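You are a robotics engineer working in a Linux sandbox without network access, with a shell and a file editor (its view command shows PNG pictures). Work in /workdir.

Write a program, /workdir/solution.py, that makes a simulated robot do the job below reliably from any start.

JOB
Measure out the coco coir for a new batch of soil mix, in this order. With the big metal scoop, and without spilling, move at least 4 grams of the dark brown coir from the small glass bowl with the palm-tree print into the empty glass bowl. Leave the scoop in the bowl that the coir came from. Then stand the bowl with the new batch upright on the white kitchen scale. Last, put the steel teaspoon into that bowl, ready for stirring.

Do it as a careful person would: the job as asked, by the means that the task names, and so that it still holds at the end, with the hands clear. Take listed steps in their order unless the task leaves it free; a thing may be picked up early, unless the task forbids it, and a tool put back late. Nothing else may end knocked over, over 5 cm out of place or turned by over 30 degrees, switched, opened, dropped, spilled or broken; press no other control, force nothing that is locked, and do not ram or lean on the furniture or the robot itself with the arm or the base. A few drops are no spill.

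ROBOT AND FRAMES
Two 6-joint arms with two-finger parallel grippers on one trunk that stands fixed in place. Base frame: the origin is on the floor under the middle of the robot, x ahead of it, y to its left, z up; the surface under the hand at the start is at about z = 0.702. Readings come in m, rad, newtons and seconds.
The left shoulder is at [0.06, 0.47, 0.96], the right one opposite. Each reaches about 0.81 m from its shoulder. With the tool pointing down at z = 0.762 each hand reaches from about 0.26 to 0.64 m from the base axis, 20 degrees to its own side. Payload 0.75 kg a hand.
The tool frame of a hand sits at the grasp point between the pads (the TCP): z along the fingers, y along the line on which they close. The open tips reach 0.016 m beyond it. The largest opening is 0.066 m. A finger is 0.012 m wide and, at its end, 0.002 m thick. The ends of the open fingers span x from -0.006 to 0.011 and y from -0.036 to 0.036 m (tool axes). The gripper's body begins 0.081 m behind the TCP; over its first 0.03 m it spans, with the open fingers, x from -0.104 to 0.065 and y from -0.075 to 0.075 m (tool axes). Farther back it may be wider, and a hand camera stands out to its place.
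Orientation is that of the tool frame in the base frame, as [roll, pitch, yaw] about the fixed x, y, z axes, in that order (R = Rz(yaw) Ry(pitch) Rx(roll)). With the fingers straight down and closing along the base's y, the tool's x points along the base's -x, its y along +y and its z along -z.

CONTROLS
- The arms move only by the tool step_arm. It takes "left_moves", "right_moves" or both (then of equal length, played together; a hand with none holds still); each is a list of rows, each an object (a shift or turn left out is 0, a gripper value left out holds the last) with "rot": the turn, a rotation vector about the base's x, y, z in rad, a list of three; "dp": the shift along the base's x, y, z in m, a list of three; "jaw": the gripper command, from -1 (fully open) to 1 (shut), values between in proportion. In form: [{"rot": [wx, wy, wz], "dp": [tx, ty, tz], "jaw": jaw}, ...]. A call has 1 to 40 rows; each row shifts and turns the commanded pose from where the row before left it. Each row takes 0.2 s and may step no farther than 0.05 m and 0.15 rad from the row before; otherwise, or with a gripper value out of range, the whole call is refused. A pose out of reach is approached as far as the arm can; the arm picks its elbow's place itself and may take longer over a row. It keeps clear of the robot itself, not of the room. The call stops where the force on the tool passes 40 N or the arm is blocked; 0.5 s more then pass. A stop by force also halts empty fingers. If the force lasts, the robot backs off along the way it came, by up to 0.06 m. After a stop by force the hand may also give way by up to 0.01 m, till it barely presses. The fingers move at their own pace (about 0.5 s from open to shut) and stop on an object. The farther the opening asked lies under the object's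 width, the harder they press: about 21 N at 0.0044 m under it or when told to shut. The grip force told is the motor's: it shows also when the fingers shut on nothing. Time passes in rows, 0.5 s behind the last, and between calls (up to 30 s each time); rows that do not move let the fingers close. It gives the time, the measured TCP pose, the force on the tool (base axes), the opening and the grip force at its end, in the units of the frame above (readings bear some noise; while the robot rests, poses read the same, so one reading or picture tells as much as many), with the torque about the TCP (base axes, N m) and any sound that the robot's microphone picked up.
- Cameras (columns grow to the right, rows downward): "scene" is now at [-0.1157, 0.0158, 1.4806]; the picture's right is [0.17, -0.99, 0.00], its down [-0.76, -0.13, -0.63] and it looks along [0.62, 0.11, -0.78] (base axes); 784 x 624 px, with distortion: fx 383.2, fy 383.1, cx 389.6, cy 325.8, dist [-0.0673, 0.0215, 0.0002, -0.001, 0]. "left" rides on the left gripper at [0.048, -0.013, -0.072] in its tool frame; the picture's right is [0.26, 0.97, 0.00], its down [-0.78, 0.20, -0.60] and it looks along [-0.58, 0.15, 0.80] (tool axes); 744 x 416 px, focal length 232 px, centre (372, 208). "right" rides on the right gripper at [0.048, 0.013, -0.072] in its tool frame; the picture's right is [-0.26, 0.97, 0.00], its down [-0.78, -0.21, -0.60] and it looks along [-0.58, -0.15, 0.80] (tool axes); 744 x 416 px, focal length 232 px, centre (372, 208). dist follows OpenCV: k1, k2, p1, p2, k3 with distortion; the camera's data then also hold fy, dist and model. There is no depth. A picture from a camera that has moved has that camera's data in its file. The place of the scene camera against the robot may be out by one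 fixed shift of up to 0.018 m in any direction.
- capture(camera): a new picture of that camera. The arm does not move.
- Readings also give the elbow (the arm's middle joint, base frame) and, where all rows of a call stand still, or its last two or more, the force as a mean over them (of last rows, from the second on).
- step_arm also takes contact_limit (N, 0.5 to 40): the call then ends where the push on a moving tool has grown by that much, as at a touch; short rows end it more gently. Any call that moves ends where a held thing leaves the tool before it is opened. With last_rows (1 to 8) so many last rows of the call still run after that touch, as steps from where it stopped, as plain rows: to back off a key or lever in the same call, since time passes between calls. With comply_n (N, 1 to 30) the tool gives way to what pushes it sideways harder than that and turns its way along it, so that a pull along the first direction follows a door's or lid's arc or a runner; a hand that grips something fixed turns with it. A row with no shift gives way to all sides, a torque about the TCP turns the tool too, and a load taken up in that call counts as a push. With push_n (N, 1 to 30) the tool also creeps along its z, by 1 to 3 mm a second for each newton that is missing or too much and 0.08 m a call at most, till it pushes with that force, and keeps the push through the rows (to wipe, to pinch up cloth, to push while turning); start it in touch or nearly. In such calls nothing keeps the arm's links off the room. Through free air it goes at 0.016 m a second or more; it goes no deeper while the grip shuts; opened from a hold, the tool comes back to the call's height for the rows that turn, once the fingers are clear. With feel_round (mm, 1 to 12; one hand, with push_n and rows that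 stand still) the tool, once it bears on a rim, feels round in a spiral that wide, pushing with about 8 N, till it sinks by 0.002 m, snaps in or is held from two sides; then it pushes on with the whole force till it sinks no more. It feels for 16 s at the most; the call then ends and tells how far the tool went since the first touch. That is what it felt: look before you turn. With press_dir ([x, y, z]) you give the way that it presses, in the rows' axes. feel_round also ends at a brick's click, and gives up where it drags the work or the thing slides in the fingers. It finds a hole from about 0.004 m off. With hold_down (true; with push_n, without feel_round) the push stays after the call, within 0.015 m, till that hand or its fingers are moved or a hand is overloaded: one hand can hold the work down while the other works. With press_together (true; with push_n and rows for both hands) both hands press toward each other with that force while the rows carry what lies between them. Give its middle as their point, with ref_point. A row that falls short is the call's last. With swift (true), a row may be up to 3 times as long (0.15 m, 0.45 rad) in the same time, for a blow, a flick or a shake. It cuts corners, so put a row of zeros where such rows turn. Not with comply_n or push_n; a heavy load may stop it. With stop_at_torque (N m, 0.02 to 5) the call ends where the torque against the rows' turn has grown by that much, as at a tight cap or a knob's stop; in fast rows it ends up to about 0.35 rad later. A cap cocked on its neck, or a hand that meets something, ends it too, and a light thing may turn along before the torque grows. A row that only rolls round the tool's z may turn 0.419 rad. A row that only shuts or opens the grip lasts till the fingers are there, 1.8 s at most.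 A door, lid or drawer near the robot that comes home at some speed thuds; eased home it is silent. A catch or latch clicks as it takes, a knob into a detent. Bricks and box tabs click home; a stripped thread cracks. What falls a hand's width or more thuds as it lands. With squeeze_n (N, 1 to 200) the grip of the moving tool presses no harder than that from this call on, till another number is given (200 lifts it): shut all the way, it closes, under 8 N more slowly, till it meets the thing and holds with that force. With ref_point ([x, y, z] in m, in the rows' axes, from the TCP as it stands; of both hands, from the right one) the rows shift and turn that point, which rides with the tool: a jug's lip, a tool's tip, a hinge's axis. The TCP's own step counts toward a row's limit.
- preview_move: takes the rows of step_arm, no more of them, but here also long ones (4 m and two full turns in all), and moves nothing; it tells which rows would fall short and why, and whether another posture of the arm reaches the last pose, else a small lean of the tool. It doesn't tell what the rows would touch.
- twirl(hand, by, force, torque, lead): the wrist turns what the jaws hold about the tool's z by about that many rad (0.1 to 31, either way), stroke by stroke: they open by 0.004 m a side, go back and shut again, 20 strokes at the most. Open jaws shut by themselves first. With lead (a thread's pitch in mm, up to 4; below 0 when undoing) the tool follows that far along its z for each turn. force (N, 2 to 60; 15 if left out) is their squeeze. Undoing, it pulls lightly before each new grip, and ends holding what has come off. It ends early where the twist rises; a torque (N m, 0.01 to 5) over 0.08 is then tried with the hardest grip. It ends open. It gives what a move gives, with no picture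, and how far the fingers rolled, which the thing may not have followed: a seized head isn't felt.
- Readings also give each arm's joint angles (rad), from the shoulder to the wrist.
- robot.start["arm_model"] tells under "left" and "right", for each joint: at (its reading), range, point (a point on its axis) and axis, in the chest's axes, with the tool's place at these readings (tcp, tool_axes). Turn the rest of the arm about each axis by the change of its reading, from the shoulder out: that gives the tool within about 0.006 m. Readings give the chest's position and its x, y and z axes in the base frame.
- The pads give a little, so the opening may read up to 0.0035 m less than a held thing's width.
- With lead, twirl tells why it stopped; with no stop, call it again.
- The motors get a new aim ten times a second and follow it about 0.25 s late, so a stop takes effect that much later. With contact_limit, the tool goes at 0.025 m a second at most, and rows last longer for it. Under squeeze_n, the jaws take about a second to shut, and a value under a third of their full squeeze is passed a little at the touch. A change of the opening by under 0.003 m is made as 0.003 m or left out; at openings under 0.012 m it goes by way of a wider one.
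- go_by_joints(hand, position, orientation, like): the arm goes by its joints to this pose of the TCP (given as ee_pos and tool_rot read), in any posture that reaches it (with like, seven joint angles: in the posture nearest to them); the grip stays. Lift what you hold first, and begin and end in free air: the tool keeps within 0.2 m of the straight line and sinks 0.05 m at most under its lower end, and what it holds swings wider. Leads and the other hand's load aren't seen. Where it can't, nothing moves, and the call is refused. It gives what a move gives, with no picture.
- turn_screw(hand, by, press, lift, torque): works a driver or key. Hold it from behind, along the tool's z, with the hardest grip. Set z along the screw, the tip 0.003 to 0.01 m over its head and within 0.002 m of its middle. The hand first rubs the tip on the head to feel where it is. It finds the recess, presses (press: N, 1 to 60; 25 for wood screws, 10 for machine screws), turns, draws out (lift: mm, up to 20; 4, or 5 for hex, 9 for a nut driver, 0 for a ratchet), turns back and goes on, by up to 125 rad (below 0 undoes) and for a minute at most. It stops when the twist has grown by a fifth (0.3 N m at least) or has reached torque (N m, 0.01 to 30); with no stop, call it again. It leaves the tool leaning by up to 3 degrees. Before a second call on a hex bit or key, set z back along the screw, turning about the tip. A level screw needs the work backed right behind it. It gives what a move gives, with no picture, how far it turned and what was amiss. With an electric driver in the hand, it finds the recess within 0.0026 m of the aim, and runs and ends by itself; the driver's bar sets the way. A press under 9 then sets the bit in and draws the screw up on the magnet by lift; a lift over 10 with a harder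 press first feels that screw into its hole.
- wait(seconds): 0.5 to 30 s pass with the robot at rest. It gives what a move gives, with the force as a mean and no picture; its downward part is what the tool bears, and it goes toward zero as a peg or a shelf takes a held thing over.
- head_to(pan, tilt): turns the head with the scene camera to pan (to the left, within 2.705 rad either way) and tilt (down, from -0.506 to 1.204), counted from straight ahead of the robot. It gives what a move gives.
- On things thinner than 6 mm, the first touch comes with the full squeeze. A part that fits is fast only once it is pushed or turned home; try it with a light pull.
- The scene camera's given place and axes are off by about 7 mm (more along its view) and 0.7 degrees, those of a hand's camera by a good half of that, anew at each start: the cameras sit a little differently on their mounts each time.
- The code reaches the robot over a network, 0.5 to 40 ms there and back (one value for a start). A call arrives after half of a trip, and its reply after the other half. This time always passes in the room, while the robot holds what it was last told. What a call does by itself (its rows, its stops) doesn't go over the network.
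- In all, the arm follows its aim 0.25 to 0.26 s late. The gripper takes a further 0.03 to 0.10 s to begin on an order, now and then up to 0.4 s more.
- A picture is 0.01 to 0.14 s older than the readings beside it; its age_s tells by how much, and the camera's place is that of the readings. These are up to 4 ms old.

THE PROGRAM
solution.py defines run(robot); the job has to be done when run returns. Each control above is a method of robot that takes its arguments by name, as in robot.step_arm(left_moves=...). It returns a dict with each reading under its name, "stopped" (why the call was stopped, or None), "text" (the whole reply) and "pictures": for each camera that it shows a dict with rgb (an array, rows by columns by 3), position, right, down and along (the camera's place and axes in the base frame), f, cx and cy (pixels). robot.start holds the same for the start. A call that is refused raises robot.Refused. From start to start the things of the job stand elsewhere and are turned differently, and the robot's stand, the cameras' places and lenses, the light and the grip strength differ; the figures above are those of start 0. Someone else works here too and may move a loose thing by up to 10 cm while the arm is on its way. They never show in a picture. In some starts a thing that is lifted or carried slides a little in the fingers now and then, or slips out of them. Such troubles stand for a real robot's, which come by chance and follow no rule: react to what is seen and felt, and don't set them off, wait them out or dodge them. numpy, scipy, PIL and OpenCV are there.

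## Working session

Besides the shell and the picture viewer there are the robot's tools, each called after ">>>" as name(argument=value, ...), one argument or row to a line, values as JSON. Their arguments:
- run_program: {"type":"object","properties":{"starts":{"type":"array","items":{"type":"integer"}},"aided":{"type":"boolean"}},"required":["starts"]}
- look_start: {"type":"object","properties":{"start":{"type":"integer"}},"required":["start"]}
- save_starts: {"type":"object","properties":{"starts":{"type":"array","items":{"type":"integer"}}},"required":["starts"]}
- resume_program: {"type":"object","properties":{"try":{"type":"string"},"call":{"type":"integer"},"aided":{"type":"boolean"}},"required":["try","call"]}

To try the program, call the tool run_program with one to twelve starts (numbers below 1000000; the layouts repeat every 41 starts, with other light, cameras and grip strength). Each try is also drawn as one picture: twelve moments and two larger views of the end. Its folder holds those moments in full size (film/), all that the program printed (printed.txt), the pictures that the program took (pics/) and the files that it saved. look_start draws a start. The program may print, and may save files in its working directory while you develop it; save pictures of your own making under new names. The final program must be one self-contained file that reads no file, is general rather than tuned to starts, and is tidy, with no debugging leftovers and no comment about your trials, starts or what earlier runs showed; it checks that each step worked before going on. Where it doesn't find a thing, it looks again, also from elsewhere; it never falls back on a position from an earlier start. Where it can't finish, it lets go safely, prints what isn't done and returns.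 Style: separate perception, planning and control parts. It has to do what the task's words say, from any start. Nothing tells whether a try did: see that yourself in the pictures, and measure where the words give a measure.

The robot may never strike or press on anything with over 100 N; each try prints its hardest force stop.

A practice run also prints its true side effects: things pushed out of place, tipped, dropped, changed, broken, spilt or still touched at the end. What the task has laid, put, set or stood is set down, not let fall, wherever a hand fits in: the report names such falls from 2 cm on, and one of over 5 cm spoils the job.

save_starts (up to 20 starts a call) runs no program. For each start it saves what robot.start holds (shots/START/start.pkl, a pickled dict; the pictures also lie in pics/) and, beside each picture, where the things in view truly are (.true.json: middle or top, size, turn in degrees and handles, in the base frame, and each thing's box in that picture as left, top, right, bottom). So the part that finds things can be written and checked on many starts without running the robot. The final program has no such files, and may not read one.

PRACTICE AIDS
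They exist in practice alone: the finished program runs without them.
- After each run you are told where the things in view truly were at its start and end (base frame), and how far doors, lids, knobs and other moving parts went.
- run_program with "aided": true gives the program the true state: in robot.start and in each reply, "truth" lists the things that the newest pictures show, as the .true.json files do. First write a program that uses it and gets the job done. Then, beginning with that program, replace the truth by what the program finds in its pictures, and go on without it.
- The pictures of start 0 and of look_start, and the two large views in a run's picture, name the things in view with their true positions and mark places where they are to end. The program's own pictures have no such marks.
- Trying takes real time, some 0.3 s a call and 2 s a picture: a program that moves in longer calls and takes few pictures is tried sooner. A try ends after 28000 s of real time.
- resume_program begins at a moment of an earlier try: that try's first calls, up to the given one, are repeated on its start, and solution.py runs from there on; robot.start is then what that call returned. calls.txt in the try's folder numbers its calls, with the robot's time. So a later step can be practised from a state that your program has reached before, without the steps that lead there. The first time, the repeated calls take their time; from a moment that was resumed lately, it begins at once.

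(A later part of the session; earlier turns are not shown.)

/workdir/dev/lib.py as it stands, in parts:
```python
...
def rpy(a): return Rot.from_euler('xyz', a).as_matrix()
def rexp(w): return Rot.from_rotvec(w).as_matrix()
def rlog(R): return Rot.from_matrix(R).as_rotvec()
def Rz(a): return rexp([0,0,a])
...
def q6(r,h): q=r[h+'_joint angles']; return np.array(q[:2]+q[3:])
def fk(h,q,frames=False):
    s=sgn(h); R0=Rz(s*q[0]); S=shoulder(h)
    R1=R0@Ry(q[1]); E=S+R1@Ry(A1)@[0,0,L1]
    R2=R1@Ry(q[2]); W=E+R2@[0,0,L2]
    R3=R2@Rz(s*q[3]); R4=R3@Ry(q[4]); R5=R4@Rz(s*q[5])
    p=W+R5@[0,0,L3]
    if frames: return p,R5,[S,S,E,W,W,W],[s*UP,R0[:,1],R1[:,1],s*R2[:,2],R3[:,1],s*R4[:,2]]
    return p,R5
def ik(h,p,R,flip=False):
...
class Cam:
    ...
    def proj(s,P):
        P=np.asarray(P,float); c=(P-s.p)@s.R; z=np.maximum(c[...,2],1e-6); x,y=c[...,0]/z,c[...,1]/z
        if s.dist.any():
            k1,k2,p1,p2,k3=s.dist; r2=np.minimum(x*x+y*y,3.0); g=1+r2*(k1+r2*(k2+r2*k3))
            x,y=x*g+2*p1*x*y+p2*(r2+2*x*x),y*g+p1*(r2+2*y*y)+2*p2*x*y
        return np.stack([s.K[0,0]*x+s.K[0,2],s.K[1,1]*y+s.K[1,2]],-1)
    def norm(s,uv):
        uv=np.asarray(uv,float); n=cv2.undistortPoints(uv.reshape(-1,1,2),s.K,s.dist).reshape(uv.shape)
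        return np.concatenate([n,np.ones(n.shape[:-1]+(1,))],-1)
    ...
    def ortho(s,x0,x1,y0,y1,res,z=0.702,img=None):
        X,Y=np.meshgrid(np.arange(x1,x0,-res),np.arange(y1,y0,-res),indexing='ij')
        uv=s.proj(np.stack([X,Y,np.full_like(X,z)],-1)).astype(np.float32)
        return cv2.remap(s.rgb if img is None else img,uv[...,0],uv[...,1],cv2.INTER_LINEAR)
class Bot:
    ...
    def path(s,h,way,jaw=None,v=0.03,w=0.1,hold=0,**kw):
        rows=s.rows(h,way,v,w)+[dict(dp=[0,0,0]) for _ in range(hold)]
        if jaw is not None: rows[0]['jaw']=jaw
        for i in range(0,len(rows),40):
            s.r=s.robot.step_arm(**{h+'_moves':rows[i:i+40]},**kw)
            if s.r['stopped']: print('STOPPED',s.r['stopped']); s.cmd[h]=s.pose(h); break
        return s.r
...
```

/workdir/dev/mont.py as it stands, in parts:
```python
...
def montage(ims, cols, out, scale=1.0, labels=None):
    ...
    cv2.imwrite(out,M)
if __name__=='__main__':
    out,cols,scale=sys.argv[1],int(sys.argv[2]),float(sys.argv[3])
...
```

>>> run_program(
  starts=[0,3,7],
  aided=true,
)

```text
start 0: the program ran to its end; ended at 142 s after 105 calls; force stops 0; side effects: none; picture: runs/005_start0/film.png
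truly, at the start (base frame, m): flour scoop middle [0.262, -0.164, 0.723], turned 142.0 degrees; small palm-print bowl middle [0.46, -0.07, 0.738], turned -90.0 degrees; medium palm-print bowl middle [0.37, 0.1, 0.742], turned -90.0 degrees; kitchen scale pan top [0.338, 0.29, 0.72], turned -90.0 degrees; teaspoon middle [0.554, 0.096, 0.709], turned 19.0 degrees; kitchen scale tare button middle [0.234, 0.235, 0.721], slid to -0.0 (shut 0.0, open 0.002); kitchen scale middle [0.32, 0.29, 0.711], turned -90.0 degrees; small nursery pot middle [0.495, -0.27, 0.744], turned -90.0 degrees
truly, at the end (base frame, m): flour scoop middle [0.262, -0.164, 0.723], turned 142.0 degrees; small palm-print bowl middle [0.46, -0.07, 0.738], turned -90.0 degrees; medium palm-print bowl middle [0.37, 0.1, 0.742], turned -90.0 degrees; kitchen scale pan top [0.338, 0.29, 0.72], turned -90.0 degrees; teaspoon middle [0.554, 0.096, 0.709], turned 19.0 degrees; wooden spoon middle [0.25, -0.55, 0.71], turned -90.0 degrees; kitchen scale middle [0.32, 0.29, 0.711], turned -90.0 degrees; plain glass tumbler middle [0.515, 0.475, 0.745], turned -20.0 degrees; measuring jug middle [0.5, -0.7, 0.774], turned -70.0 degrees; kitchen scale tare button middle [0.234, 0.235, 0.721], slid to -0.0 (shut 0.0, open 0.002)
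truly, parts that move: kitchen scale tare button slides from 0 (shut) to 2 (open) mm: -0 at the start, -0 to -0 on the way, -0 at the end
([-0.3,  0.9,  0.4])) [-15.2, 9.2, -0.1]
left [0.456 0.077 0.863] [ 0.63  0.82  1.    0.44  1.33 -0.53] (array([-2.3,  4.1, -1.3]), array([-0.1,  1.1,  0.6])) [-22.5, 16.0, -0.3]
left [0.472 0.251 0.901] [ 0.5   0.44  1.49 -0.02  1.2   0.09] (array([ -2.8,  -0.1, -12. ]), array([ 0. ,  1.7, -0. ])) [18.5, -10.9, -1.0]
left [0.44  0.265 0.97 ] [ 0.67  0.16  1.72 -0.42  1.12 -0.05] (array([ 0.3,  1.2, -6.8]), array([0.2, 2. , 0.2])) [14.5, -11.4, 2.0]
left [ 0.275 -0.024  0.976] [ 1.27  0.51  1.16 -0.32  1.29  0.94] (array([ 0.7,  2.3, -1.3]), array([ 0. ,  0.1, -0.1])) [-6.9, 23.1, -6.2]
left [0.375 0.12  0.929] [ 0.88  0.33  1.58 -0.12  1.06 -0.22] (array([ -1.2,   0.8, -10.9]), array([0.9, 1.9, 0.2])) [12.4, -16.9, 0.8]
left [0.351 0.174 0.934] [0.75 0.31 1.58 0.09 1.35 1.89] (array([-0.6, -0.6, -8.1]), array([ 1.9,  0.4, -0.2])) [13.8, -13.9, 0.2]
left [0.406 0.184 0.868] [ 0.61  0.29  1.9   0.29  0.66 -0.54] (array([ 0. , -0.5,  4.7]), array([-0.6,  0.5, -0.3])) [2.5, -1.5, 6.5]
left [ 0.284 -0.018  0.893] [ 1.21  0.42  1.67 -0.36  0.56  0.86] (array([ 0.5,  6.3, -2.1]), array([ 0. ,  0.2, -0.3])) [-4.9, 16.7, -0.5]
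left [0.329 0.28  0.95 ] [0.56 0.08 1.87 0.1  1.36 1.39] (array([ 1.1,  0.3, -5. ]), array([ 0.9,  0.4, -0.2])) [7.0, -4.9, -5.1]
left [0.371 0.166 0.886] [0.68 0.34 1.73 0.24 1.03 1.63] (array([-2. ,  4.3, -0.1]), array([ 1.4, -0.2,  0.2])) [-10.7, 9.2, 1.5]
left [0.378 0.071 0.881] [ 0.97  0.87  0.83 -0.2   1.73  1.29] (array([ 0.1,  1.6, -2.3]), array([ 0.1, -0.2,  0.1])) [-16.8, 25.0, -2.0]
left [0.464 0.216 0.879] [ 0.76  0.56  1.46 -0.52  1.24  1.31] (array([ -1.8,   0.7, -14.6]), array([ 0.7,  1.2, -0.5])) [14.2, -15.1, -3.2]
left [0.35  0.22  0.884] [ 0.45  0.22  2.01  0.64  0.97 -0.12] (array([ 1.5,  0.4, -5.3]), array([-0.1,  1. ,  0.4])) [10.7, -6.9, -3.1]
left [0.441 0.342 0.884] [ 0.41  0.36  1.7  -0.19  1.22  0.79] (array([-2.3,  0.9,  0.2]), array([-0.5, -0. , -0.2])) [-14.4, 7.8, -1.7]
left [ 0.323 -0.01   0.917] [1.07 0.67 1.04 0.   1.35 2.34] (array([ 0.7,  3.4, -3.3]), array([ 1.3, -0.1,  0.2])) [-11.6, 23.4, -5.2]
left [0.355 0.07  0.958] [ 1.01  0.72  0.85 -0.2   1.81  0.43] (array([  1.6,  -2.4, -13.6]), array([0.2, 1. , 0.4])) [12.7, -20.1, 2.4]
left [0.469 0.335 0.938] [ 0.42  0.14  1.86 -0.29  0.88 -0.16] (array([ -0.4,  -0.7, -10.7]), array([-0.2,  2.2, -0.3])) [14.2, -6.7, -0.8]
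left [0.335 0.155 0.891] [ 0.89  0.3   1.76 -0.09  1.06  0.04] (array([-1.2,  4.1, -0.2]), array([-0.3,  0.7, -0.2])) [-10.0, 12.9, -1.8]

start 3: the program ran to its end; ended at 142 s after 105 calls; force stops 0; side effects: none; picture: runs/005_start3/film.png
truly, at the start (base frame, m): flour scoop middle [0.33, -0.227, 0.723], turned -124.0 degrees; small palm-print bowl middle [0.51, -0.12, 0.738], turned -90.0 degrees; medium palm-print bowl middle [0.42, 0.05, 0.742], turned -90.0 degrees; kitchen scale pan top [0.388, 0.24, 0.72], turned -90.0 degrees; teaspoon middle [0.606, 0.088, 0.709], turned 127.0 degrees; kitchen scale tare button middle [0.284, 0.185, 0.721], slid to -0.0 (shut 0.0, open 0.002); kitchen scale middle [0.37, 0.24, 0.711], turned -90.0 degrees; small nursery pot middle [0.545, -0.32, 0.744], turned -90.0 degrees
truly, at the end (base frame, m): flour scoop middle [0.33, -0.227, 0.723], turned -124.0 degrees; small palm-print bowl middle [0.51, -0.12, 0.738], turned -90.0 degrees; medium palm-print bowl middle [0.42, 0.05, 0.742], turned -90.0 degrees; kitchen scale pan top [0.388, 0.24, 0.72], turned -90.0 degrees; teaspoon middle [0.606, 0.088, 0.709], turned 127.0 degrees; wooden spoon middle [0.3, -0.6, 0.71], turned -90.0 degrees; kitchen scale middle [0.37, 0.24, 0.711], turned -90.0 degrees
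truly, parts that move: kitchen scale tare button slides from 0 (shut) to 2 (open) mm: -0 at the start, -0 to -0 on the way, -0 at the end
.5]), array([-0.8,  0.8,  0.4])) [-13.9, 6.7, 0.1]
left [0.456 0.077 0.863] [ 0.63  0.82  1.    0.44  1.33 -0.53] (array([-2.2,  4. ,  2.2]), array([-0.5,  1.1,  0.3])) [-18.3, 13.9, 0.3]
left [0.472 0.251 0.901] [ 0.5   0.44  1.49 -0.02  1.2   0.09] (array([ -3.6,  -0.1, -11. ]), array([-0.3,  2. , -0.3])) [13.2, -8.0, -5.1]
left [0.44  0.265 0.97 ] [ 0.67  0.16  1.72 -0.42  1.12 -0.05] (array([ 0. ,  0.4, -6.7]), array([-0.1,  2.2,  0. ])) [14.7, -10.4, 0.7]
left [ 0.275 -0.024  0.976] [ 1.27  0.51  1.16 -0.32  1.29  0.94] (array([-1.1,  2.2,  0.5]), array([-0.2,  0. , -0.4])) [-4.4, 15.9, -1.7]
left [0.375 0.12  0.929] [ 0.88  0.33  1.58 -0.12  1.06 -0.22] (array([ -2.9,   0.4, -12.3]), array([ 0.8,  2.4, -0.2])) [10.9, -14.5, -1.9]
left [0.351 0.174 0.934] [0.75 0.31 1.58 0.09 1.35 1.89] (array([-1.3, -1. , -8.1]), array([ 2. ,  0.3, -0.6])) [12.0, -12.4, -2.4]
left [0.406 0.184 0.868] [ 0.61  0.29  1.9   0.29  0.66 -0.54] (array([-0.6, -0.5,  6.7]), array([-1.3,  0.5, -0.3])) [0.7, -1.6, 6.4]
left [ 0.284 -0.018  0.893] [ 1.21  0.42  1.67 -0.36  0.56  0.86] (array([0.8, 2.5, 1.9]), array([-0.5,  0.3, -0.4])) [-4.2, 15.0, 0.9]
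left [0.329 0.28  0.95 ] [0.56 0.08 1.87 0.1  1.36 1.39] (array([ 0.3, -1. , -4.1]), array([ 1.2,  0.2, -0.2])) [6.8, -6.1, -3.6]
left [0.371 0.166 0.886] [0.68 0.34 1.73 0.24 1.03 1.63] (array([-1.9,  4. ,  1.9]), array([ 1. , -0.5, -0. ])) [-9.6, 9.6, 1.2]
left [0.378 0.071 0.881] [ 0.97  0.87  0.83 -0.2   1.73  1.29] (array([0.4, 1.4, 0.5]), array([-0.5, -0.1, -0.1])) [-14.7, 21.7, -2.2]
left [0.464 0.216 0.879] [ 0.76  0.56  1.46 -0.52  1.24  1.31] (array([ -4.2,   1.1, -14.4]), array([ 1.2,  1.3, -0.7])) [14.2, -13.7, -3.9]
left [0.35  0.22  0.884] [ 0.45  0.22  2.01  0.64  0.97 -0.12] (array([-0.4,  0.3, -6.8]), array([0.1, 1. , 0.7])) [12.0, -7.7, -5.9]
left [0.441 0.342 0.884] [ 0.41  0.36  1.7  -0.19  1.22  0.79] (array([-2. , -1.4,  2.5]), array([-0.8, -0.7, -0.3])) [-13.2, 5.3, -0.8]
left [ 0.323 -0.01   0.917] [1.07 0.67 1.04 0.   1.35 2.34] (array([ 1.3,  3.8, -0.6]), array([ 1.3, -0.6,  0.3])) [-9.7, 20.8, -2.7]
left [0.355 0.07  0.958] [ 1.01  0.72  0.85 -0.2   1.81  0.43] (array([  1. ,  -1.4, -13.5]), array([0.3, 1.1, 0.1])) [11.2, -18.0, 1.4]
left [0.469 0.335 0.938] [ 0.42  0.14  1.86 -0.29  0.88 -0.16] (array([-0.8, -1.7, -8.8]), array([-0.5,  2.5, -0.5])) [14.9, -7.0, -1.8]
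left [0.335 0.155 0.891] [ 0.89  0.3   1.76 -0.09  1.06  0.04] (array([-0. ,  2.2,  2.1]), array([-0.9,  0.7, -0.1])) [-7.2, 10.5, -1.0]

start 7: the program ran to its end; ended at 144 s after 105 calls; force stops 0; side effects: none; picture: runs/005_start7/film.png
truly, at the start (base frame, m): flour scoop middle [0.308, -0.189, 0.723], turned 33.0 degrees; small palm-print bowl middle [0.51, -0.12, 0.738], turned -90.0 degrees; medium palm-print bowl middle [0.42, 0.05, 0.742], turned -90.0 degrees; kitchen scale pan top [0.388, 0.24, 0.72], turned -90.0 degrees; teaspoon middle [0.61, 0.09, 0.709], turned -163.0 degrees; kitchen scale tare button middle [0.284, 0.185, 0.721], slid to -0.0 (shut 0.0, open 0.002); kitchen scale middle [0.37, 0.24, 0.711], turned -90.0 degrees; small nursery pot middle [0.545, -0.32, 0.744], turned -90.0 degrees; small flamingo bowl middle [0.66, 0.295, 0.738], turned -35.0 degrees
truly, at the end (base frame, m): flour scoop middle [0.308, -0.189, 0.723], turned 33.0 degrees; small palm-print bowl middle [0.51, -0.12, 0.738], turned -90.0 degrees; medium palm-print bowl middle [0.42, 0.05, 0.742], turned -90.0 degrees; kitchen scale pan top [0.388, 0.24, 0.72], turned -90.0 degrees; teaspoon middle [0.61, 0.09, 0.709], turned -163.0 degrees; wooden spoon middle [0.3, -0.6, 0.71], turned -90.0 degrees; kitchen scale middle [0.37, 0.24, 0.711], turned -90.0 degrees
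truly, parts that move: kitchen scale tare button slides from 0 (shut) to 2 (open) mm: -0 at the start, -0 to -0 on the way, -0 at the end
y([-0.5,  1. ,  0.3])) [-13.6, 8.9, -0.1]
left [0.456 0.077 0.863] [ 0.63  0.82  1.    0.44  1.33 -0.53] (array([-1. ,  5.2,  2.4]), array([-0.2,  1.2,  0.4])) [-20.9, 14.8, 1.0]
left [0.472 0.251 0.901] [ 0.5   0.44  1.49 -0.02  1.2   0.09] (array([ -2.5,  -1.1, -12.4]), array([-0.1,  1.9, -0.4])) [17.6, -10.7, -2.4]
left [0.44  0.265 0.97 ] [ 0.67  0.16  1.72 -0.42  1.12 -0.05] (array([ 0.8,  0.7, -6.9]), array([-0.1,  2.3,  0. ])) [13.8, -9.5, 0.9]
left [ 0.275 -0.024  0.976] [ 1.27  0.51  1.16 -0.32  1.29  0.94] (array([1.4, 2.1, 1.5]), array([-0.4,  0.1, -0.3])) [-5.7, 21.4, -5.7]
left [0.375 0.12  0.929] [ 0.88  0.33  1.58 -0.12  1.06 -0.22] (array([ -2. ,  -1.3, -10.1]), array([0.7, 2.2, 0. ])) [12.5, -15.2, -1.3]
left [0.351 0.174 0.934] [0.75 0.31 1.58 0.09 1.35 1.89] (array([ 0.3, -0.6, -9. ]), array([ 2.2,  0.3, -0.5])) [13.3, -14.0, -0.9]
left [0.406 0.184 0.868] [ 0.61  0.29  1.9   0.29  0.66 -0.54] (array([ 0.8, -1. ,  6. ]), array([-0.9,  0.5, -0.5])) [1.4, -1.7, 6.6]
left [ 0.284 -0.018  0.893] [ 1.21  0.42  1.67 -0.36  0.56  0.86] (array([-0.6,  2.3,  2. ]), array([-0.5,  0.5, -0.5])) [-4.3, 17.1, -0.2]
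left [0.329 0.28  0.95 ] [0.56 0.08 1.87 0.1  1.36 1.39] (array([ 0.5, -0.5, -5.9]), array([ 1.1,  0.3, -0.4])) [6.4, -4.9, -4.6]
left [0.371 0.166 0.886] [0.68 0.34 1.73 0.24 1.03 1.63] (array([-1.7,  4. ,  1.6]), array([ 0.9, -0.7,  0.2])) [-10.2, 9.6, 1.8]
left [0.378 0.071 0.881] [ 0.97  0.87  0.83 -0.2   1.73  1.29] (array([ 0.6, -1.3, -0.3]), array([-0.2, -0.5, -0.1])) [-16.3, 24.4, -2.8]
left [0.464 0.216 0.879] [ 0.76  0.56  1.46 -0.52  1.24  1.31] (array([ -1.2,   0.9, -18.3]), array([ 1. ,  1.3, -0.7])) [15.6, -14.4, -4.9]
left [0.35  0.22  0.884] [ 0.45  0.22  2.01  0.64  0.97 -0.12] (array([ 2.4, -1. , -7.8]), array([-0.1,  1. ,  0.4])) [13.2, -7.9, -5.1]
left [0.441 0.342 0.884] [ 0.41  0.36  1.7  -0.19  1.22  0.79] (array([-0.8, -2.2,  1.8]), array([-0.8, -0.5, -0.4])) [-13.9, 5.4, -1.4]
left [ 0.323 -0.01   0.917] [1.07 0.67 1.04 0.   1.35 2.34] (array([ 1.5,  2.5, -1.5]), array([ 1.5, -0.6, -0.1])) [-11.3, 20.8, -4.7]
left [0.355 0.07  0.958] [ 1.01  0.72  0.85 -0.2   1.81  0.43] (array([  1.9,  -0.8, -13.6]), array([0.3, 1.2, 0.3])) [13.1, -22.1, 4.3]
left [0.469 0.335 0.938] [ 0.42  0.14  1.86 -0.29  0.88 -0.16] (array([  0.4,  -2.4, -12.6]), array([-0.5,  2.2, -0.3])) [15.4, -8.6, -1.0]
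left [0.335 0.155 0.891] [ 0.89  0.3   1.76 -0.09  1.06  0.04] (array([-0.2,  2.1,  0.8]), array([-0.6,  0.4, -0.1])) [-8.1, 12.6, -1.3]
```

```bash
cd /workdir; grep zero runs/005_start0/printed.txt; cat > dev/v1.py <<'E'
import sys; sys.path.insert(0,'/workdir/dev')
from lib import *; from mont import montage
L=pickle.load(open('runs/005_start0/log.pkl','rb'))
ims=[]
for k in (0,1,2,3,30,31):
    c=Cam(L[k]['pic']); o=c.ortho(0.1,0.7,-0.5,0.5,0.0015)
    ims.append(o[...,::-1])
montage(ims,2,'view/m1.png')
E
python3 dev/v1.py
```

```text
zero (array([ 0.7, -1.2,  7.5]), array([ 1.3,  0.3, -0.2]))
zero (array([ 0.6, -1.2,  7.4]), array([ 1.3,  0.4, -0.2]))
zero (array([ 0.5, -1.2,  7.4]), array([ 1.3,  0.4, -0.2]))
```

View /workdir/view/m1.png

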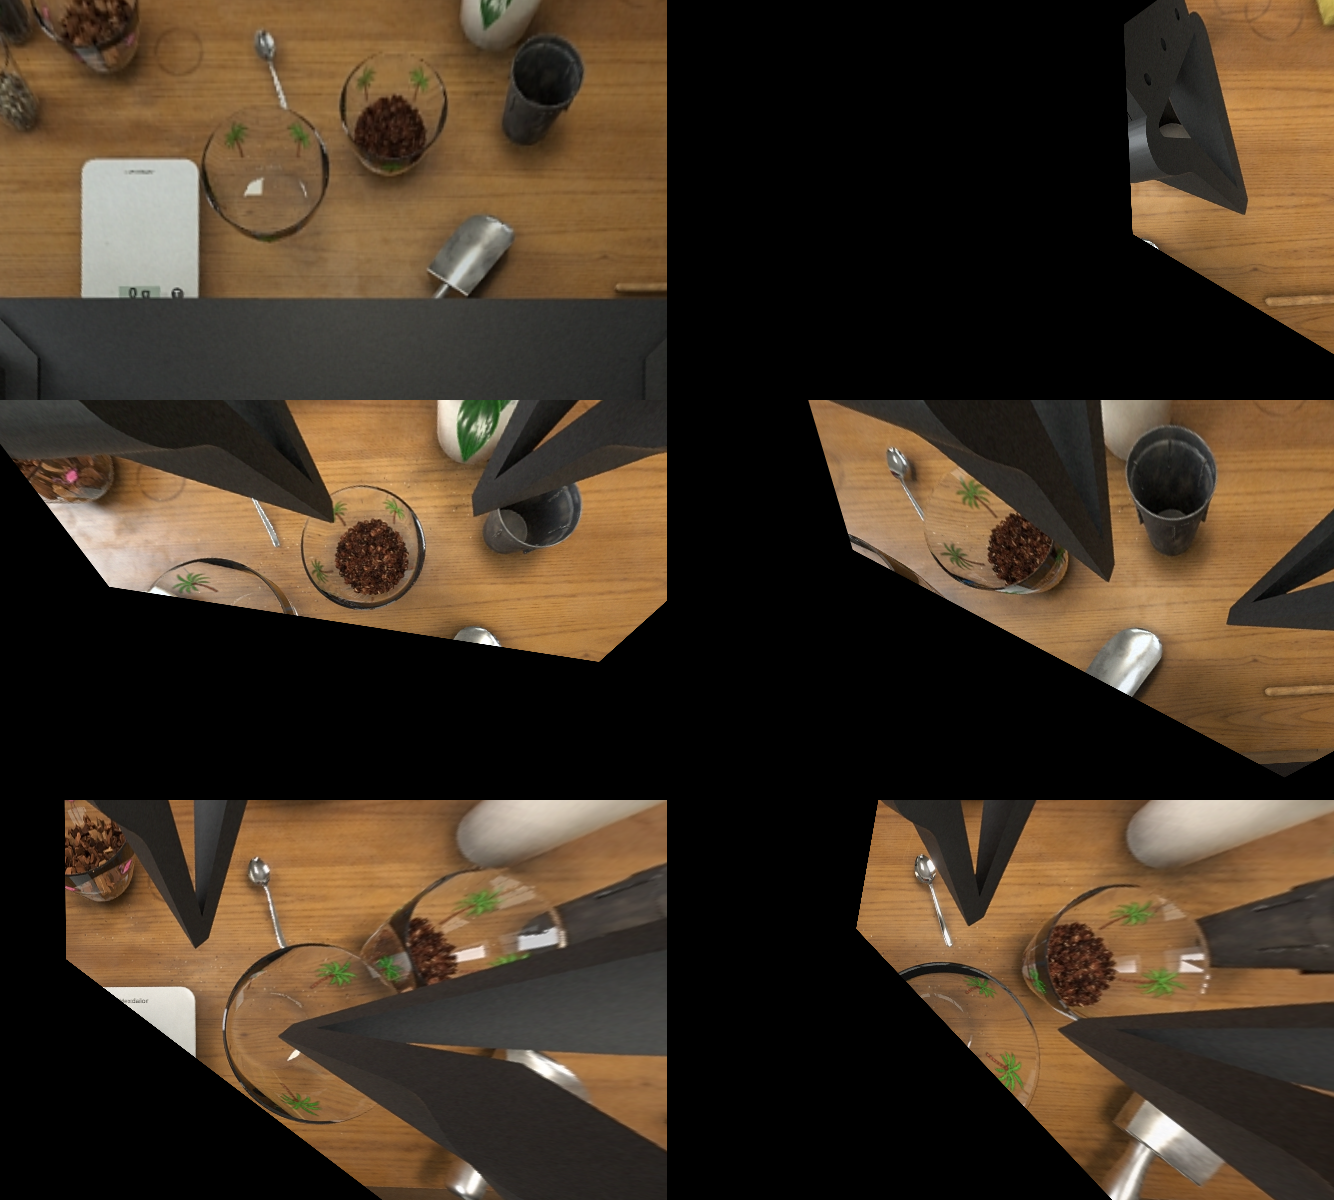

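```bash
cd /workdir; cat > dev/v1.py <<'E'
import sys; sys.path.insert(0,'/workdir/dev')
from lib import *; from mont import montage
def wood(rgb):
    f=cv2.GaussianBlur(rgb.astype(np.float32),(0,0),1.0)+2
    a=np.log(f[...,0]/f[...,1]); b=np.log(f[...,1]/f[...,2])
    return (a>0.15)&(a<0.6)&(b>0.25)&(f[...,0]>45)
ims=[]
for run,ks in (('005_start0',(0,2,30)),('005_start3',(0,2,30))):
  L=pickle.load(open(f'runs/{run}/log.pkl','rb'))
  for k in ks:
    c=Cam(L[k]['pic']); o=c.ortho(0.15,0.75,-0.5,0.5,0.0015)
    m=cv2.erode(wood(o).astype(np.uint8),np.ones((7,7))).astype(np.float32)
    g=np.log(o.astype(np.float32)[...,:2].mean(-1)+5)
    G=lambda s:cv2.GaussianBlur(g*m,(0,0),s)/(cv2.GaussianBlur(m,(0,0),s)+1e-6)
    h=(G(1)-G(8))*m
    ims.append(np.clip(128+h*1800,0,255).astype(np.uint8))
montage([ims[i] for i in (0,3,1,4,2,5)],2,'view/m1.png')
E
python3 dev/v1.py
```

```text
(no output)
```

View /workdir/view/m1.png

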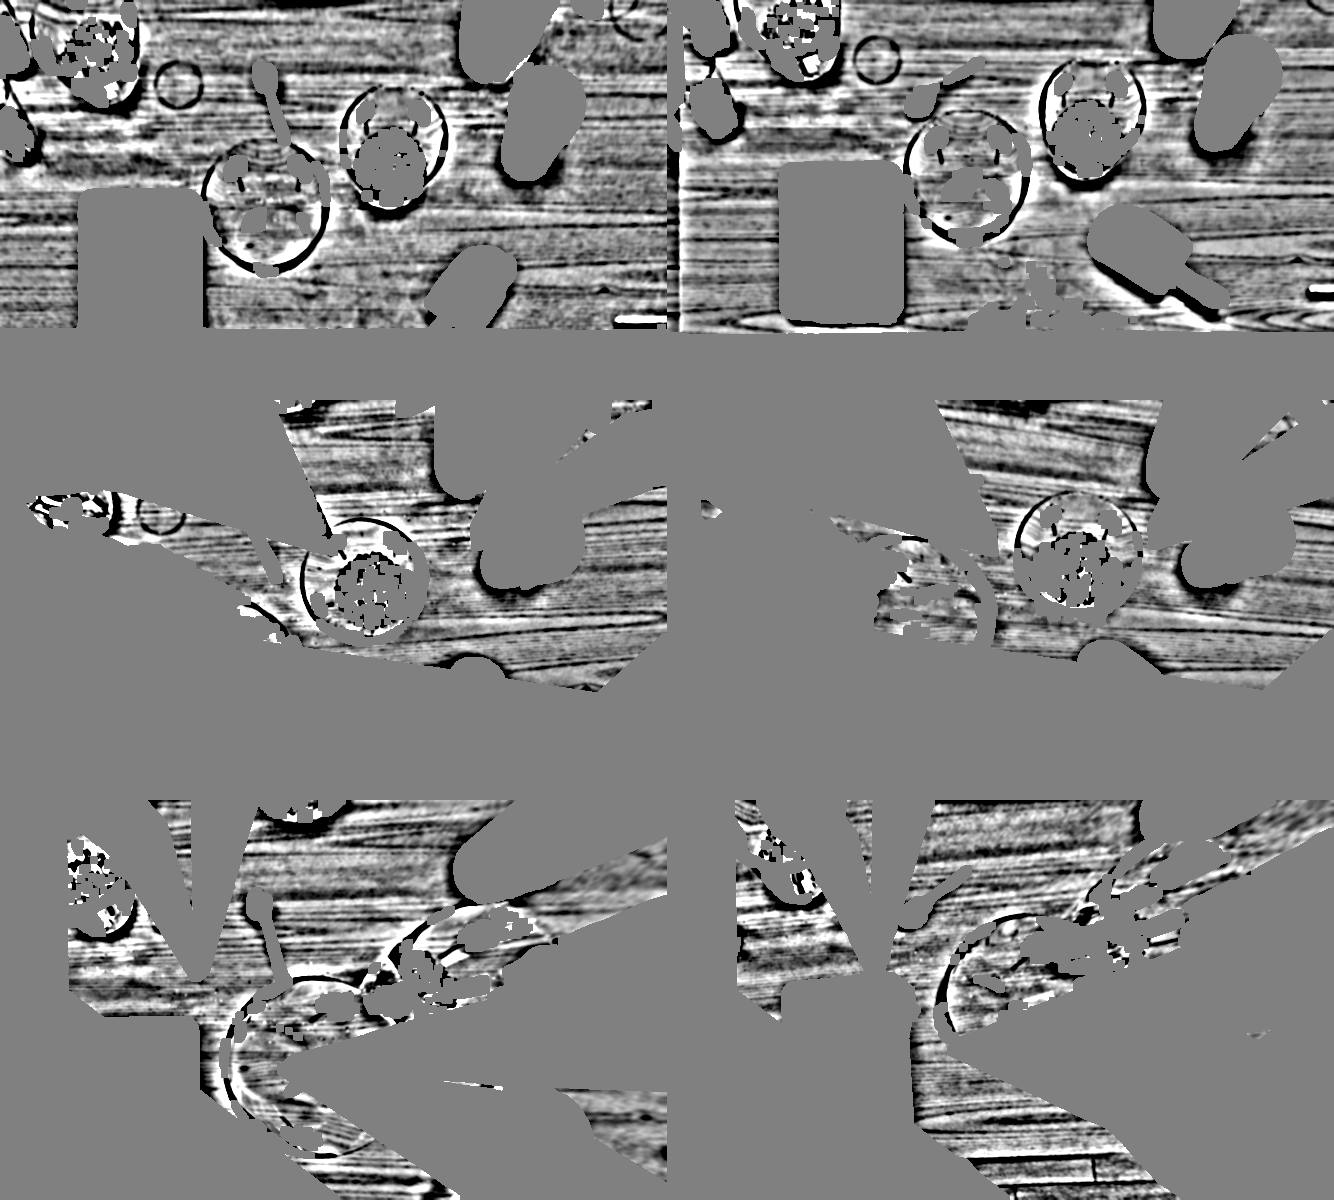

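```bash
cd /workdir; cat > dev/sfm.py <<'E'
import sys; sys.path.insert(0,'/workdir/dev')
from lib import *
import scipy.sparse as sp, scipy.sparse.linalg as spl
def feats(c,mask):
    sift=cv2.SIFT_create(2500,contrastThreshold=0.015)
    g=cv2.cvtColor(c.rgb,cv2.COLOR_RGB2GRAY); g=cv2.createCLAHE(2.0,(6,6)).apply(g)
    k,d=sift.detectAndCompute(g,mask); uv=np.array([p.pt for p in k])-0.25
    res=0.0012
    o=c.ortho(0.12,0.85,-0.7,0.6,res,img=g); m=cv2.erode(c.ortho(0.12,0.85,-0.7,0.6,res,img=mask),np.ones((9,9)))
    k2,d2=sift.detectAndCompute(o,m)
    if len(k2)<3: return uv,d,np.zeros((0,2)),np.zeros((0,128),np.float32)
    q=np.array([p.pt for p in k2])-0.25; uv2=c.proj(np.c_[0.85-q[:,1]*res,0.6-q[:,0]*res,np.full(len(q),0.702)])
    return uv,d,uv2,d2
def root(d): return np.sqrt(d/(d.sum(1,keepdims=True)+1e-9))
def match(d1,d2):
    if len(d1)<3 or len(d2)<3: return np.zeros((0,2),int)
    S=d1@d2.T; j=S.argmax(1); i=np.arange(len(d1)); s1=S[i,j].copy(); back=S.argmax(0); S[i,j]=-1; s2=S.max(1)
    ok=(np.sqrt(np.maximum(2-2*s1,0))<0.8*np.sqrt(2-2*s2))&(back[j]==i)
    return np.c_[i[ok],j[ok]]
def skew(v):
    z=np.zeros(len(v)); return np.stack([np.stack([z,-v[:,2],v[:,1]],1),np.stack([v[:,2],z,-v[:,0]],1),np.stack([-v[:,1],v[:,0],z],1)],1)
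def solve(L):
    cams=[Cam(l['pic']) for l in L]; masks={}
    for h in ('left','right'):
        st=np.array([c.rgb.max(-1) for c,l in zip(cams,L) if l['cam']==h]); 
        if len(st): masks[h]=255-cv2.dilate(cv2.morphologyEx((np.percentile(st,85,axis=0)<105).astype(np.uint8)*255,cv2.MORPH_CLOSE,np.ones((15,15))),np.ones((9,9)))
    masks['scene']=np.full((624,784),255,np.uint8)
    F=[feats(c,masks[l['cam']]) for c,l in zip(cams,L)]
    F=[(f[0],root(f[1]),f[2],root(f[3])) for f in F]
    I,J,A,B=[],[],[],[]
    for i in range(len(L)):
        for j in range(i):
            m=match(F[i][1],F[j][1]); m2=match(F[i][3],F[j][3])
            a=np.r_[F[i][0][m[:,0]],F[i][2][m2[:,0]]]; b=np.r_[F[j][0][m[:,1]],F[j][2][m2[:,1]]]
            if len(a)<12: continue
            a=cams[i].norm(a); b=cams[j].norm(b)
            E,inl=cv2.findEssentialMat(a[:,:2],b[:,:2],np.eye(3),cv2.RANSAC,0.999,1.2/232)
            if inl is None or inl.sum()<12: continue
            k=np.flatnonzero(inl)[:150] if inl.sum()<150 else np.random.choice(np.flatnonzero(inl),150,replace=False)
            I+=[i]*len(k); J+=[j]*len(k); A.append(a[k]); B.append(b[k])
    I,J,A,B=np.array(I),np.array(J),np.concatenate(A),np.concatenate(B)
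    A/=np.linalg.norm(A,axis=1,keepdims=True); B/=np.linalg.norm(B,axis=1,keepdims=True)
    P0=np.array([c.p for c in cams]); R0=np.array([c.R for c in cams]); n=len(L)
    def state(x): x=x.reshape(n,6); return P0+x[:,:3],rexp(x[:,3:])@R0
    def res(Pi,Ri,Pj,Rj):
        a=np.einsum('nij,nj->ni',Ri,A); b=np.einsum('nij,nj->ni',Rj,B); t=Pj-Pi
        na=np.cross(t,a); nb=np.cross(t,b)
        epi=(na*b).sum(1)/np.sqrt((na**2).sum(1)+(nb**2).sum(1))*232
        Xa=Pi+a*((0.702-Pi[:,2])/np.minimum(a[:,2],-0.05))[:,None]; Xb=Pj+b*((0.702-Pj[:,2])/np.minimum(b[:,2],-0.05))[:,None]
        return np.c_[epi,(Xa-Xb)[:,:2]*1000],Xa
    x=np.zeros(6*n)
    sig=np.array([[0.01]*3+[0.012]*3 if l['cam']=='scene' else [0.012]*3+[0.05]*3 for l in L]).ravel()
    for it,sc in enumerate([10,10,6,4,3,2,1.5,1,1,0.7,0.7,0.5,0.5,0.5,0.5,0.5,0.5,0.5,0.5,0.5]):
        P,R=state(x); r,Xa=res(P[I],R[I],P[J],R[J]); Jc=np.zeros((len(I),3,12))
        for k in range(6):
            d=np.zeros((n,6)); d[:,k]=1e-5; P2,R2=state(x+d.ravel())
            Jc[:,:,k]=(res(P2[I],R2[I],P[J],R[J])[0]-r)/1e-5; Jc[:,:,6+k]=(res(P[I],R[I],P2[J],R2[J])[0]-r)/1e-5
        w=np.zeros_like(r); w[:,0]=1/(1+(r[:,0]/sc)**2)**2/0.25
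        pl=np.hypot(r[:,1],r[:,2]); w[:,1]=w[:,2]=(it>6)*1/(1+(pl/(sc*3))**2)**2*(Xa[:,0]<0.8)
        cols=np.c_[I[:,None]*6+np.arange(6),J[:,None]*6+np.arange(6)]
        M=sp.csr_matrix(((Jc*np.sqrt(w)[...,None]).ravel(),(np.repeat(np.arange(3*len(I)),12),np.repeat(cols,3,0).ravel())),shape=(3*len(I),6*n))
        H=(M.T@M).toarray()*0.2+np.diag(1/sig**2); g=0.2*(M.T@(r*np.sqrt(w)).ravel())+x/sig**2
        x=x-np.linalg.solve(H,g)
    P,R=state(x); good=abs(r[:,0])<1
    cnt=np.bincount(np.r_[I[good],J[good]],minlength=n)
    print('matches',len(I),'good',good.sum(),'med',np.median(abs(r[:,0])),'plane',(pl<2).sum())
    return P,R,cnt
if __name__=='__main__':
    for run in sys.argv[1:]:
        L=pickle.load(open(f'runs/{run}/log.pkl','rb'))
        P,R,cnt=solve(L); pickle.dump((P,R,cnt),open(f'runs/{run}/sfm.pkl','wb'))
E
time python3 dev/sfm.py 005_start0 005_start3 005_start7
cat > dev/v2.py <<'E'
import sys; sys.path.insert(0,'/workdir/dev')
from lib import *
np.set_printoptions(suppress=True,precision=1,linewidth=200,sign=' ',floatmode='fixed')
run=sys.argv[1]
L=pickle.load(open(f'runs/{run}/log.pkl','rb')); P,R,cnt=pickle.load(open(f'runs/{run}/sfm.pkl','rb'))
for l,p,r,n in list(zip(L,P,R,cnt))[::2]:
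    c=Cam(l['pic']); dR=r@c.R.T; h=l['cam']
    if h=='scene': print(n,(p-c.p)*1000,np.degrees(rlog(dR))); continue
    tp=np.array(l['r'][h+'_ee_pos']); Rt=rpy(l['r'][h+'_tool_rot'])
    print(h[0],'%5d'%n,'tcp',(p+dR@(tp-c.p)-tp)*1000,'rot',np.degrees(rlog(dR)),'tool',np.degrees(Rt.T@rlog(dR)),q6(l['r'],h))
E
python3 dev/v2.py 005_start0
```

```text
matches 36053 good 33323 med 0.16953426412941286 plane 18812
matches 34945 good 32331 med 0.17456994154341665 plane 15730
matches 35744 good 33146 med 0.17271106320092197 plane 19111
1870 [ 11.1   1.8 -37.5] [ 0.4  0.5  1.0]
r  1424 tcp [-2.3  5.7 -6.4] rot [-0.8  0.6 -2.3] tool [ 0.7  0.4  2.4] [ 0.7  0.6  1.2  0.1  1.3  0.6]
r   829 tcp [-0.8 11.6 -5.7] rot [-0.8  0.2 -2.4] tool [-0.4  0.7  2.4] [ 0.5  0.6  1.2 -0.1  1.6 -0.7]
r  1736 tcp [ 0.5  2.9 -6.6] rot [-0.8  0.1 -2.5] tool [ 0.4  0.6  2.5] [ 0.9  0.7  0.8  0.0  1.7  0.2]
r  1432 tcp [ 1.7 -1.7 -8.5] rot [-0.9  1.1 -2.1] tool [ 1.0  0.2  2.3] [ 1.0  0.4  1.3  0.2  1.1  1.0]
r   626 tcp [-0.6  6.2 -6.6] rot [-1.7  1.0 -2.1] tool [-0.3  1.0  2.6] [ 0.6  0.9  0.6  0.3  1.9 -0.4]
r  2274 tcp [-2.2  2.1 -5.2] rot [-0.7 -0.2 -2.5] tool [ 0.9 -0.4  2.4] [ 0.9  0.8  0.8 -0.1  1.5  1.1]
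r   950 tcp [-3.8 10.0 -8.6] rot [-1.3  2.0 -1.6] tool [ 1.4 -0.0  2.5] [ 0.4  0.4  1.5  0.5  1.3  1.0]
r  1000 tcp [-1.2 11.9 -7.6] rot [ 0.4  0.4 -2.2] tool [-0.4  0.4  2.2] [ 0.6  0.3  1.6 -0.2  1.0 -0.4]
r  1151 tcp [-3.7  7.0 -3.7] rot [ 0.1 -1.5 -2.1] tool [ 0.5 -0.7  2.5] [ 0.9  0.8  1.0 -0.5  1.5  1.3]
r  1728 tcp [-1.6  4.6 -6.1] rot [-1.0  0.0 -2.4] tool [ 0.9  0.1  2.4] [ 0.8  0.7  1.0  0.0  1.6  0.8]
r  1120 tcp [ 0.5 13.2 -5.5] rot [-1.6 -1.8 -1.8] tool [ 0.2 -1.5  2.6] [ 0.7  0.5  1.5 -0.4  1.7  2.0]
r  1574 tcp [-1.1  6.8 -6.3] rot [ 0.0 -0.1 -2.3] tool [ 0.4  0.3  2.3] [ 0.8  0.4  1.4 -0.2  1.2  0.4]
l  1754 tcp [  0.6 -11.4  -5.5] rot [ 0.5 -2.6  0.6] tool [-2.3 -1.4  0.1] [ 0.8  0.6  1.5  0.1  0.8 -0.0]
l   544 tcp [ -7.7 -14.8 -14.8] rot [ 3.7 -0.6  0.2] tool [-2.6  2.6 -0.9] [ 0.1  0.5  1.7  0.6  1.3 -1.2]
l  1443 tcp [  1.2 -11.9 -11.7] rot [ 1.9 -2.5  0.5] tool [-3.2 -0.2 -0.4] [ 0.6  0.4  1.6  0.2  1.1 -0.4]
l  1499 tcp [  0.9  -8.8 -10.4] rot [ 2.1 -2.7  0.7] tool [-3.0 -1.7 -0.8] [ 0.5  0.5  1.5 -0.0  1.2  0.1]
l  2309 tcp [ 7.9 -7.3 -4.6] rot [-1.1 -2.9  1.3] tool [-0.6 -3.1 -1.4] [ 1.3  0.5  1.2 -0.3  1.3  0.9]
l   812 tcp [ -1.4   0.6 -11.5] rot [ 1.5 -2.7  1.0] tool [ 1.9 -2.3 -1.3] [ 0.8  0.3  1.6  0.1  1.4  1.9]
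l  1157 tcp [  2.2 -12.9  -1.2] rot [-1.1 -1.9 -0.1] tool [-0.0 -2.1  0.4] [ 1.2  0.4  1.7 -0.4  0.5  0.8]
l   946 tcp [ -3.1   0.4 -12.8] rot [ 1.5 -2.3  0.6] tool [ 1.4 -2.4 -0.3] [ 0.7  0.3  1.7  0.2  1.0  1.7]
l  1482 tcp [ 0.7 -7.5 -1.6] rot [ 0.7 -3.4 -0.0] tool [ 0.2 -3.3 -1.2] [ 0.8  0.6  1.5 -0.5  1.2  1.3]
l   585 tcp [ 1.4 -5.6 -7.6] rot [ 2.2 -2.7  0.2] tool [-1.4 -3.1 -0.9] [ 0.4  0.3  1.7 -0.2  1.2  0.8]
l  1837 tcp [  5.3  -6.3 -11.3] rot [ 0.5 -4.0  1.6] tool [-2.2 -2.5 -2.8] [ 1.0  0.7  0.8 -0.2  1.8  0.4]
l  1223 tcp [  5.3 -15.0  -8.2] rot [ 0.5 -3.0  0.4] tool [-2.7 -1.5 -0.4] [ 0.9  0.3  1.8 -0.1  1.1  0.0]
real	9m25.206s
user	14m55.079s
sys	0m5.327s
```

```bash
cd /workdir; cat > dev/fitm.py <<'E'
import sys; sys.path.insert(0,'/workdir/dev')
from lib import *
from scipy.optimize import least_squares
np.set_printoptions(suppress=True,precision=2,linewidth=200,sign=' ',floatmode='fixed')
def grav(h,q):
    p,R,pts,ax=fk(h,q,True); S,E,W=pts[0],pts[2],pts[3]
    ms=[(0.8,(S+E)/2,1),(0.7,(E+W)/2,2),(0.9,W+R[:,2]*0.09,5)]
    return np.array([sum(m*np.cross(c-pts[j],[0,0,-9.8])@ax[j] for m,c,last in ms if j<=last) for j in range(6)])
for run in sys.argv[1:]:
  L=pickle.load(open(f'runs/{run}/log.pkl','rb')); P,R,cnt=pickle.load(open(f'runs/{run}/sfm.pkl','rb'))
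  D=[]
  for l,p,r,n in zip(L,P,R,cnt):
    h=l['cam']
    if h=='scene' or n<300: continue
    c=Cam(l['pic']); tp=np.array(l['r'][h+'_ee_pos']); Rt=rpy(l['r'][h+'_tool_rot']); q=ik(h,tp,Rt)
    qc=ik(h,*l['cmd'][h])
    D.append((h,q,Rt.T@(c.p-tp),Rt.T@c.R,p,r,grav(h,q),qc-q))
  for mode in (0,1,2):
    def res(x,raw=False):
        out=[]
        for h,q,mp,mR,p,r,g,lag in D:
            y=x[4+24*(h=='left'):][:24]
            tp,Rt=fk(h,q+y[:6]+(mode>0)*y[12:18]*g+(mode>1)*y[18:24]*np.tanh(lag/0.003))
            cp=tp+Rt@(mp+y[6:9]); cR=Rt@rexp(y[9:12])@mR
            o=np.array([0.4,0,0.702]); G=Rz(x[2]); p2=o+(1+x[3])*G@(p-o)+[x[0],x[1],0]
            out.append(np.r_[(p2-cp)*1000,np.degrees(rlog(G@r@cR.T))*4])
        if raw: return np.array(out)
        return np.r_[np.ravel(out),x[4:]/np.tile([0.05]*6+[0.004]*3+[0.007]*3+[0.02]*12,2)]
    s=least_squares(res,np.zeros(52),loss='soft_l1',x_scale=0.01); r=res(s.x,True)
    print(run,mode,'gauge',s.x[:4]*[1000,1000,57.3,100],'rms mm',np.sqrt((r[:,:3]**2).mean(0)),'deg',np.sqrt((r[:,3:]**2).mean(0))/4)
    if mode>0:
      for k in (0,1):
        y=s.x[4+24*k:][:24]; print('   off',np.degrees(y[:6]),'mount',y[6:9]*1000,np.degrees(y[9:12]),'\n      sag',np.degrees(y[12:18]),'lash',np.degrees(y[18:]))
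E
export OMP_NUM_THREADS=1 OPENBLAS_NUM_THREADS=1; time python3 dev/fitm.py 005_start0 005_start3 005_start7
```

```text
005_start0 0 gauge [ 4.07 -7.80 -1.46  3.91] rms mm [ 0.62  0.46  0.55] deg [ 0.08  0.06  0.05]
005_start0 1 gauge [ 4.11 -7.86 -1.44  3.97] rms mm [ 0.54  0.44  0.47] deg [ 0.07  0.07  0.05]
   off [-0.45 -0.12  0.84 -0.34  1.03  3.34] mount [ 2.47 -0.71 -4.85] [-0.19 -0.41  0.05] 
      sag [-0.00 -0.00 -0.19 -0.05  0.07  0.00] lash [ 0.00 -0.00 -0.00 -0.00  0.00 -0.00]
   off [ 1.72  0.55 -0.11 -3.00 -0.84  2.15] mount [-6.63  1.42  1.23] [-0.29  0.03 -0.04] 
      sag [ 0.00  0.01 -0.32  0.14  0.06  0.00] lash [ 0.00  0.00  0.00  0.00  0.00  0.00]
005_start0 2 gauge [ 4.16 -7.89 -1.43  3.95] rms mm [ 0.49  0.41  0.48] deg [ 0.08  0.07  0.05]
   off [-0.43 -0.17  0.79 -0.33  1.01  3.34] mount [ 2.36 -0.66 -4.82] [-0.17 -0.41  0.05] 
      sag [-0.00  0.00 -0.16 -0.06  0.02  0.00] lash [-0.04 -0.01  0.00 -0.01 -0.02 -0.01]
   off [ 1.74  0.45  0.04 -2.99 -0.83  2.17] mount [-6.83  1.22  1.30] [-0.28  0.02 -0.04] 
      sag [ 0.00  0.02 -0.35  0.18  0.11 -0.00] lash [-0.05 -0.00  0.03  0.00  0.02 -0.06]
005_start3 0 gauge [-0.08  3.26  0.70  3.38] rms mm [ 0.94  0.74  0.42] deg [ 0.09  0.13  0.09]
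005_start3 1 gauge [-0.21  3.39  0.73  3.47] rms mm [ 0.78  0.68  0.44] deg [ 0.11  0.14  0.08]
   off [ 2.56  0.38  0.13 -6.18 -1.18 -0.05] mount [-2.44  0.92  2.85] [ 0.08 -0.11 -0.03] 
      sag [ 0.00  0.01 -0.13 -0.03 -0.19 -0.00] lash [-0.00 -0.00 -0.00  0.00 -0.00 -0.00]
   off [ 0.72 -0.04  0.80 -2.41  0.61 -1.28] mount [ 4.00 -4.31 -8.74] [-0.22 -0.18  0.06] 
      sag [-0.00  0.05 -0.40 -0.27  0.08  0.00] lash [ 0.00  0.00  0.00  0.00  0.00  0.00]
005_start3 2 gauge [-0.02  3.33  0.72  3.47] rms mm [ 0.69  0.63  0.50] deg [ 0.10  0.14  0.09]
   off [ 2.57  0.36  0.05 -6.19 -1.21 -0.05] mount [-2.59  0.87  2.97] [ 0.12 -0.06 -0.03] 
      sag [-0.00  0.01 -0.10 -0.05 -0.26 -0.00] lash [-0.05  0.02  0.03 -0.05 -0.03 -0.05]
   off [ 0.72 -0.19  1.00 -2.42  0.60 -1.27] mount [ 3.73 -4.51 -8.46] [-0.27 -0.13  0.06] 
      sag [ 0.00  0.06 -0.45 -0.25  0.04 -0.00] lash [-0.07  0.02  0.03 -0.07 -0.04 -0.11]
005_start7 0 gauge [-0.35  3.36  1.56  4.04] rms mm [ 0.43  0.36  0.74] deg [ 0.16  0.09  0.08]
005_start7 1 gauge [-0.24  3.30  1.58  4.10] rms mm [ 0.40  0.35  0.68] deg [ 0.13  0.11  0.08]
   off [ 0.79  0.28 -0.14 -1.14 -1.24 -2.78] mount [ 5.15  1.52 -0.76] [-0.17  0.01 -0.05] 
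      sag [-0.00  0.01 -0.01 -0.45 -0.04  0.00] lash [ 0.00  0.00 -0.00 -0.00  0.00 -0.00]
   off [ 0.28  0.17  0.45 -1.87  1.23  3.35] mount [ 3.91 -0.67 -6.09] [-0.03 -0.21 -0.04] 
      sag [-0.00  0.02 -0.37  0.03 -0.06  0.00] lash [ 0.00  0.00  0.00  0.00  0.00  0.00]
005_start7 2 gauge [-0.17  3.06  1.57  4.11] rms mm [ 0.40  0.34  0.65] deg [ 0.12  0.09  0.08]
   off [ 0.77  0.40  0.04 -1.18 -1.20 -2.78] mount [ 5.19  1.45 -0.82] [-0.24 -0.01 -0.05] 
      sag [ 0.00 -0.00 -0.07 -0.42  0.02 -0.00] lash [ 0.02  0.06  0.05  0.03  0.09  0.04]
   off [ 0.30  0.12  0.64 -1.84  1.22  3.36] mount [ 3.74 -0.82 -6.03] [-0.08 -0.20 -0.04] 
      sag [-0.00  0.02 -0.43  0.02 -0.07 -0.00] lash [-0.04 -0.00  0.02 -0.04 -0.03 -0.08]
real	0m49.770s
user	0m49.324s
sys	0m0.098s
```

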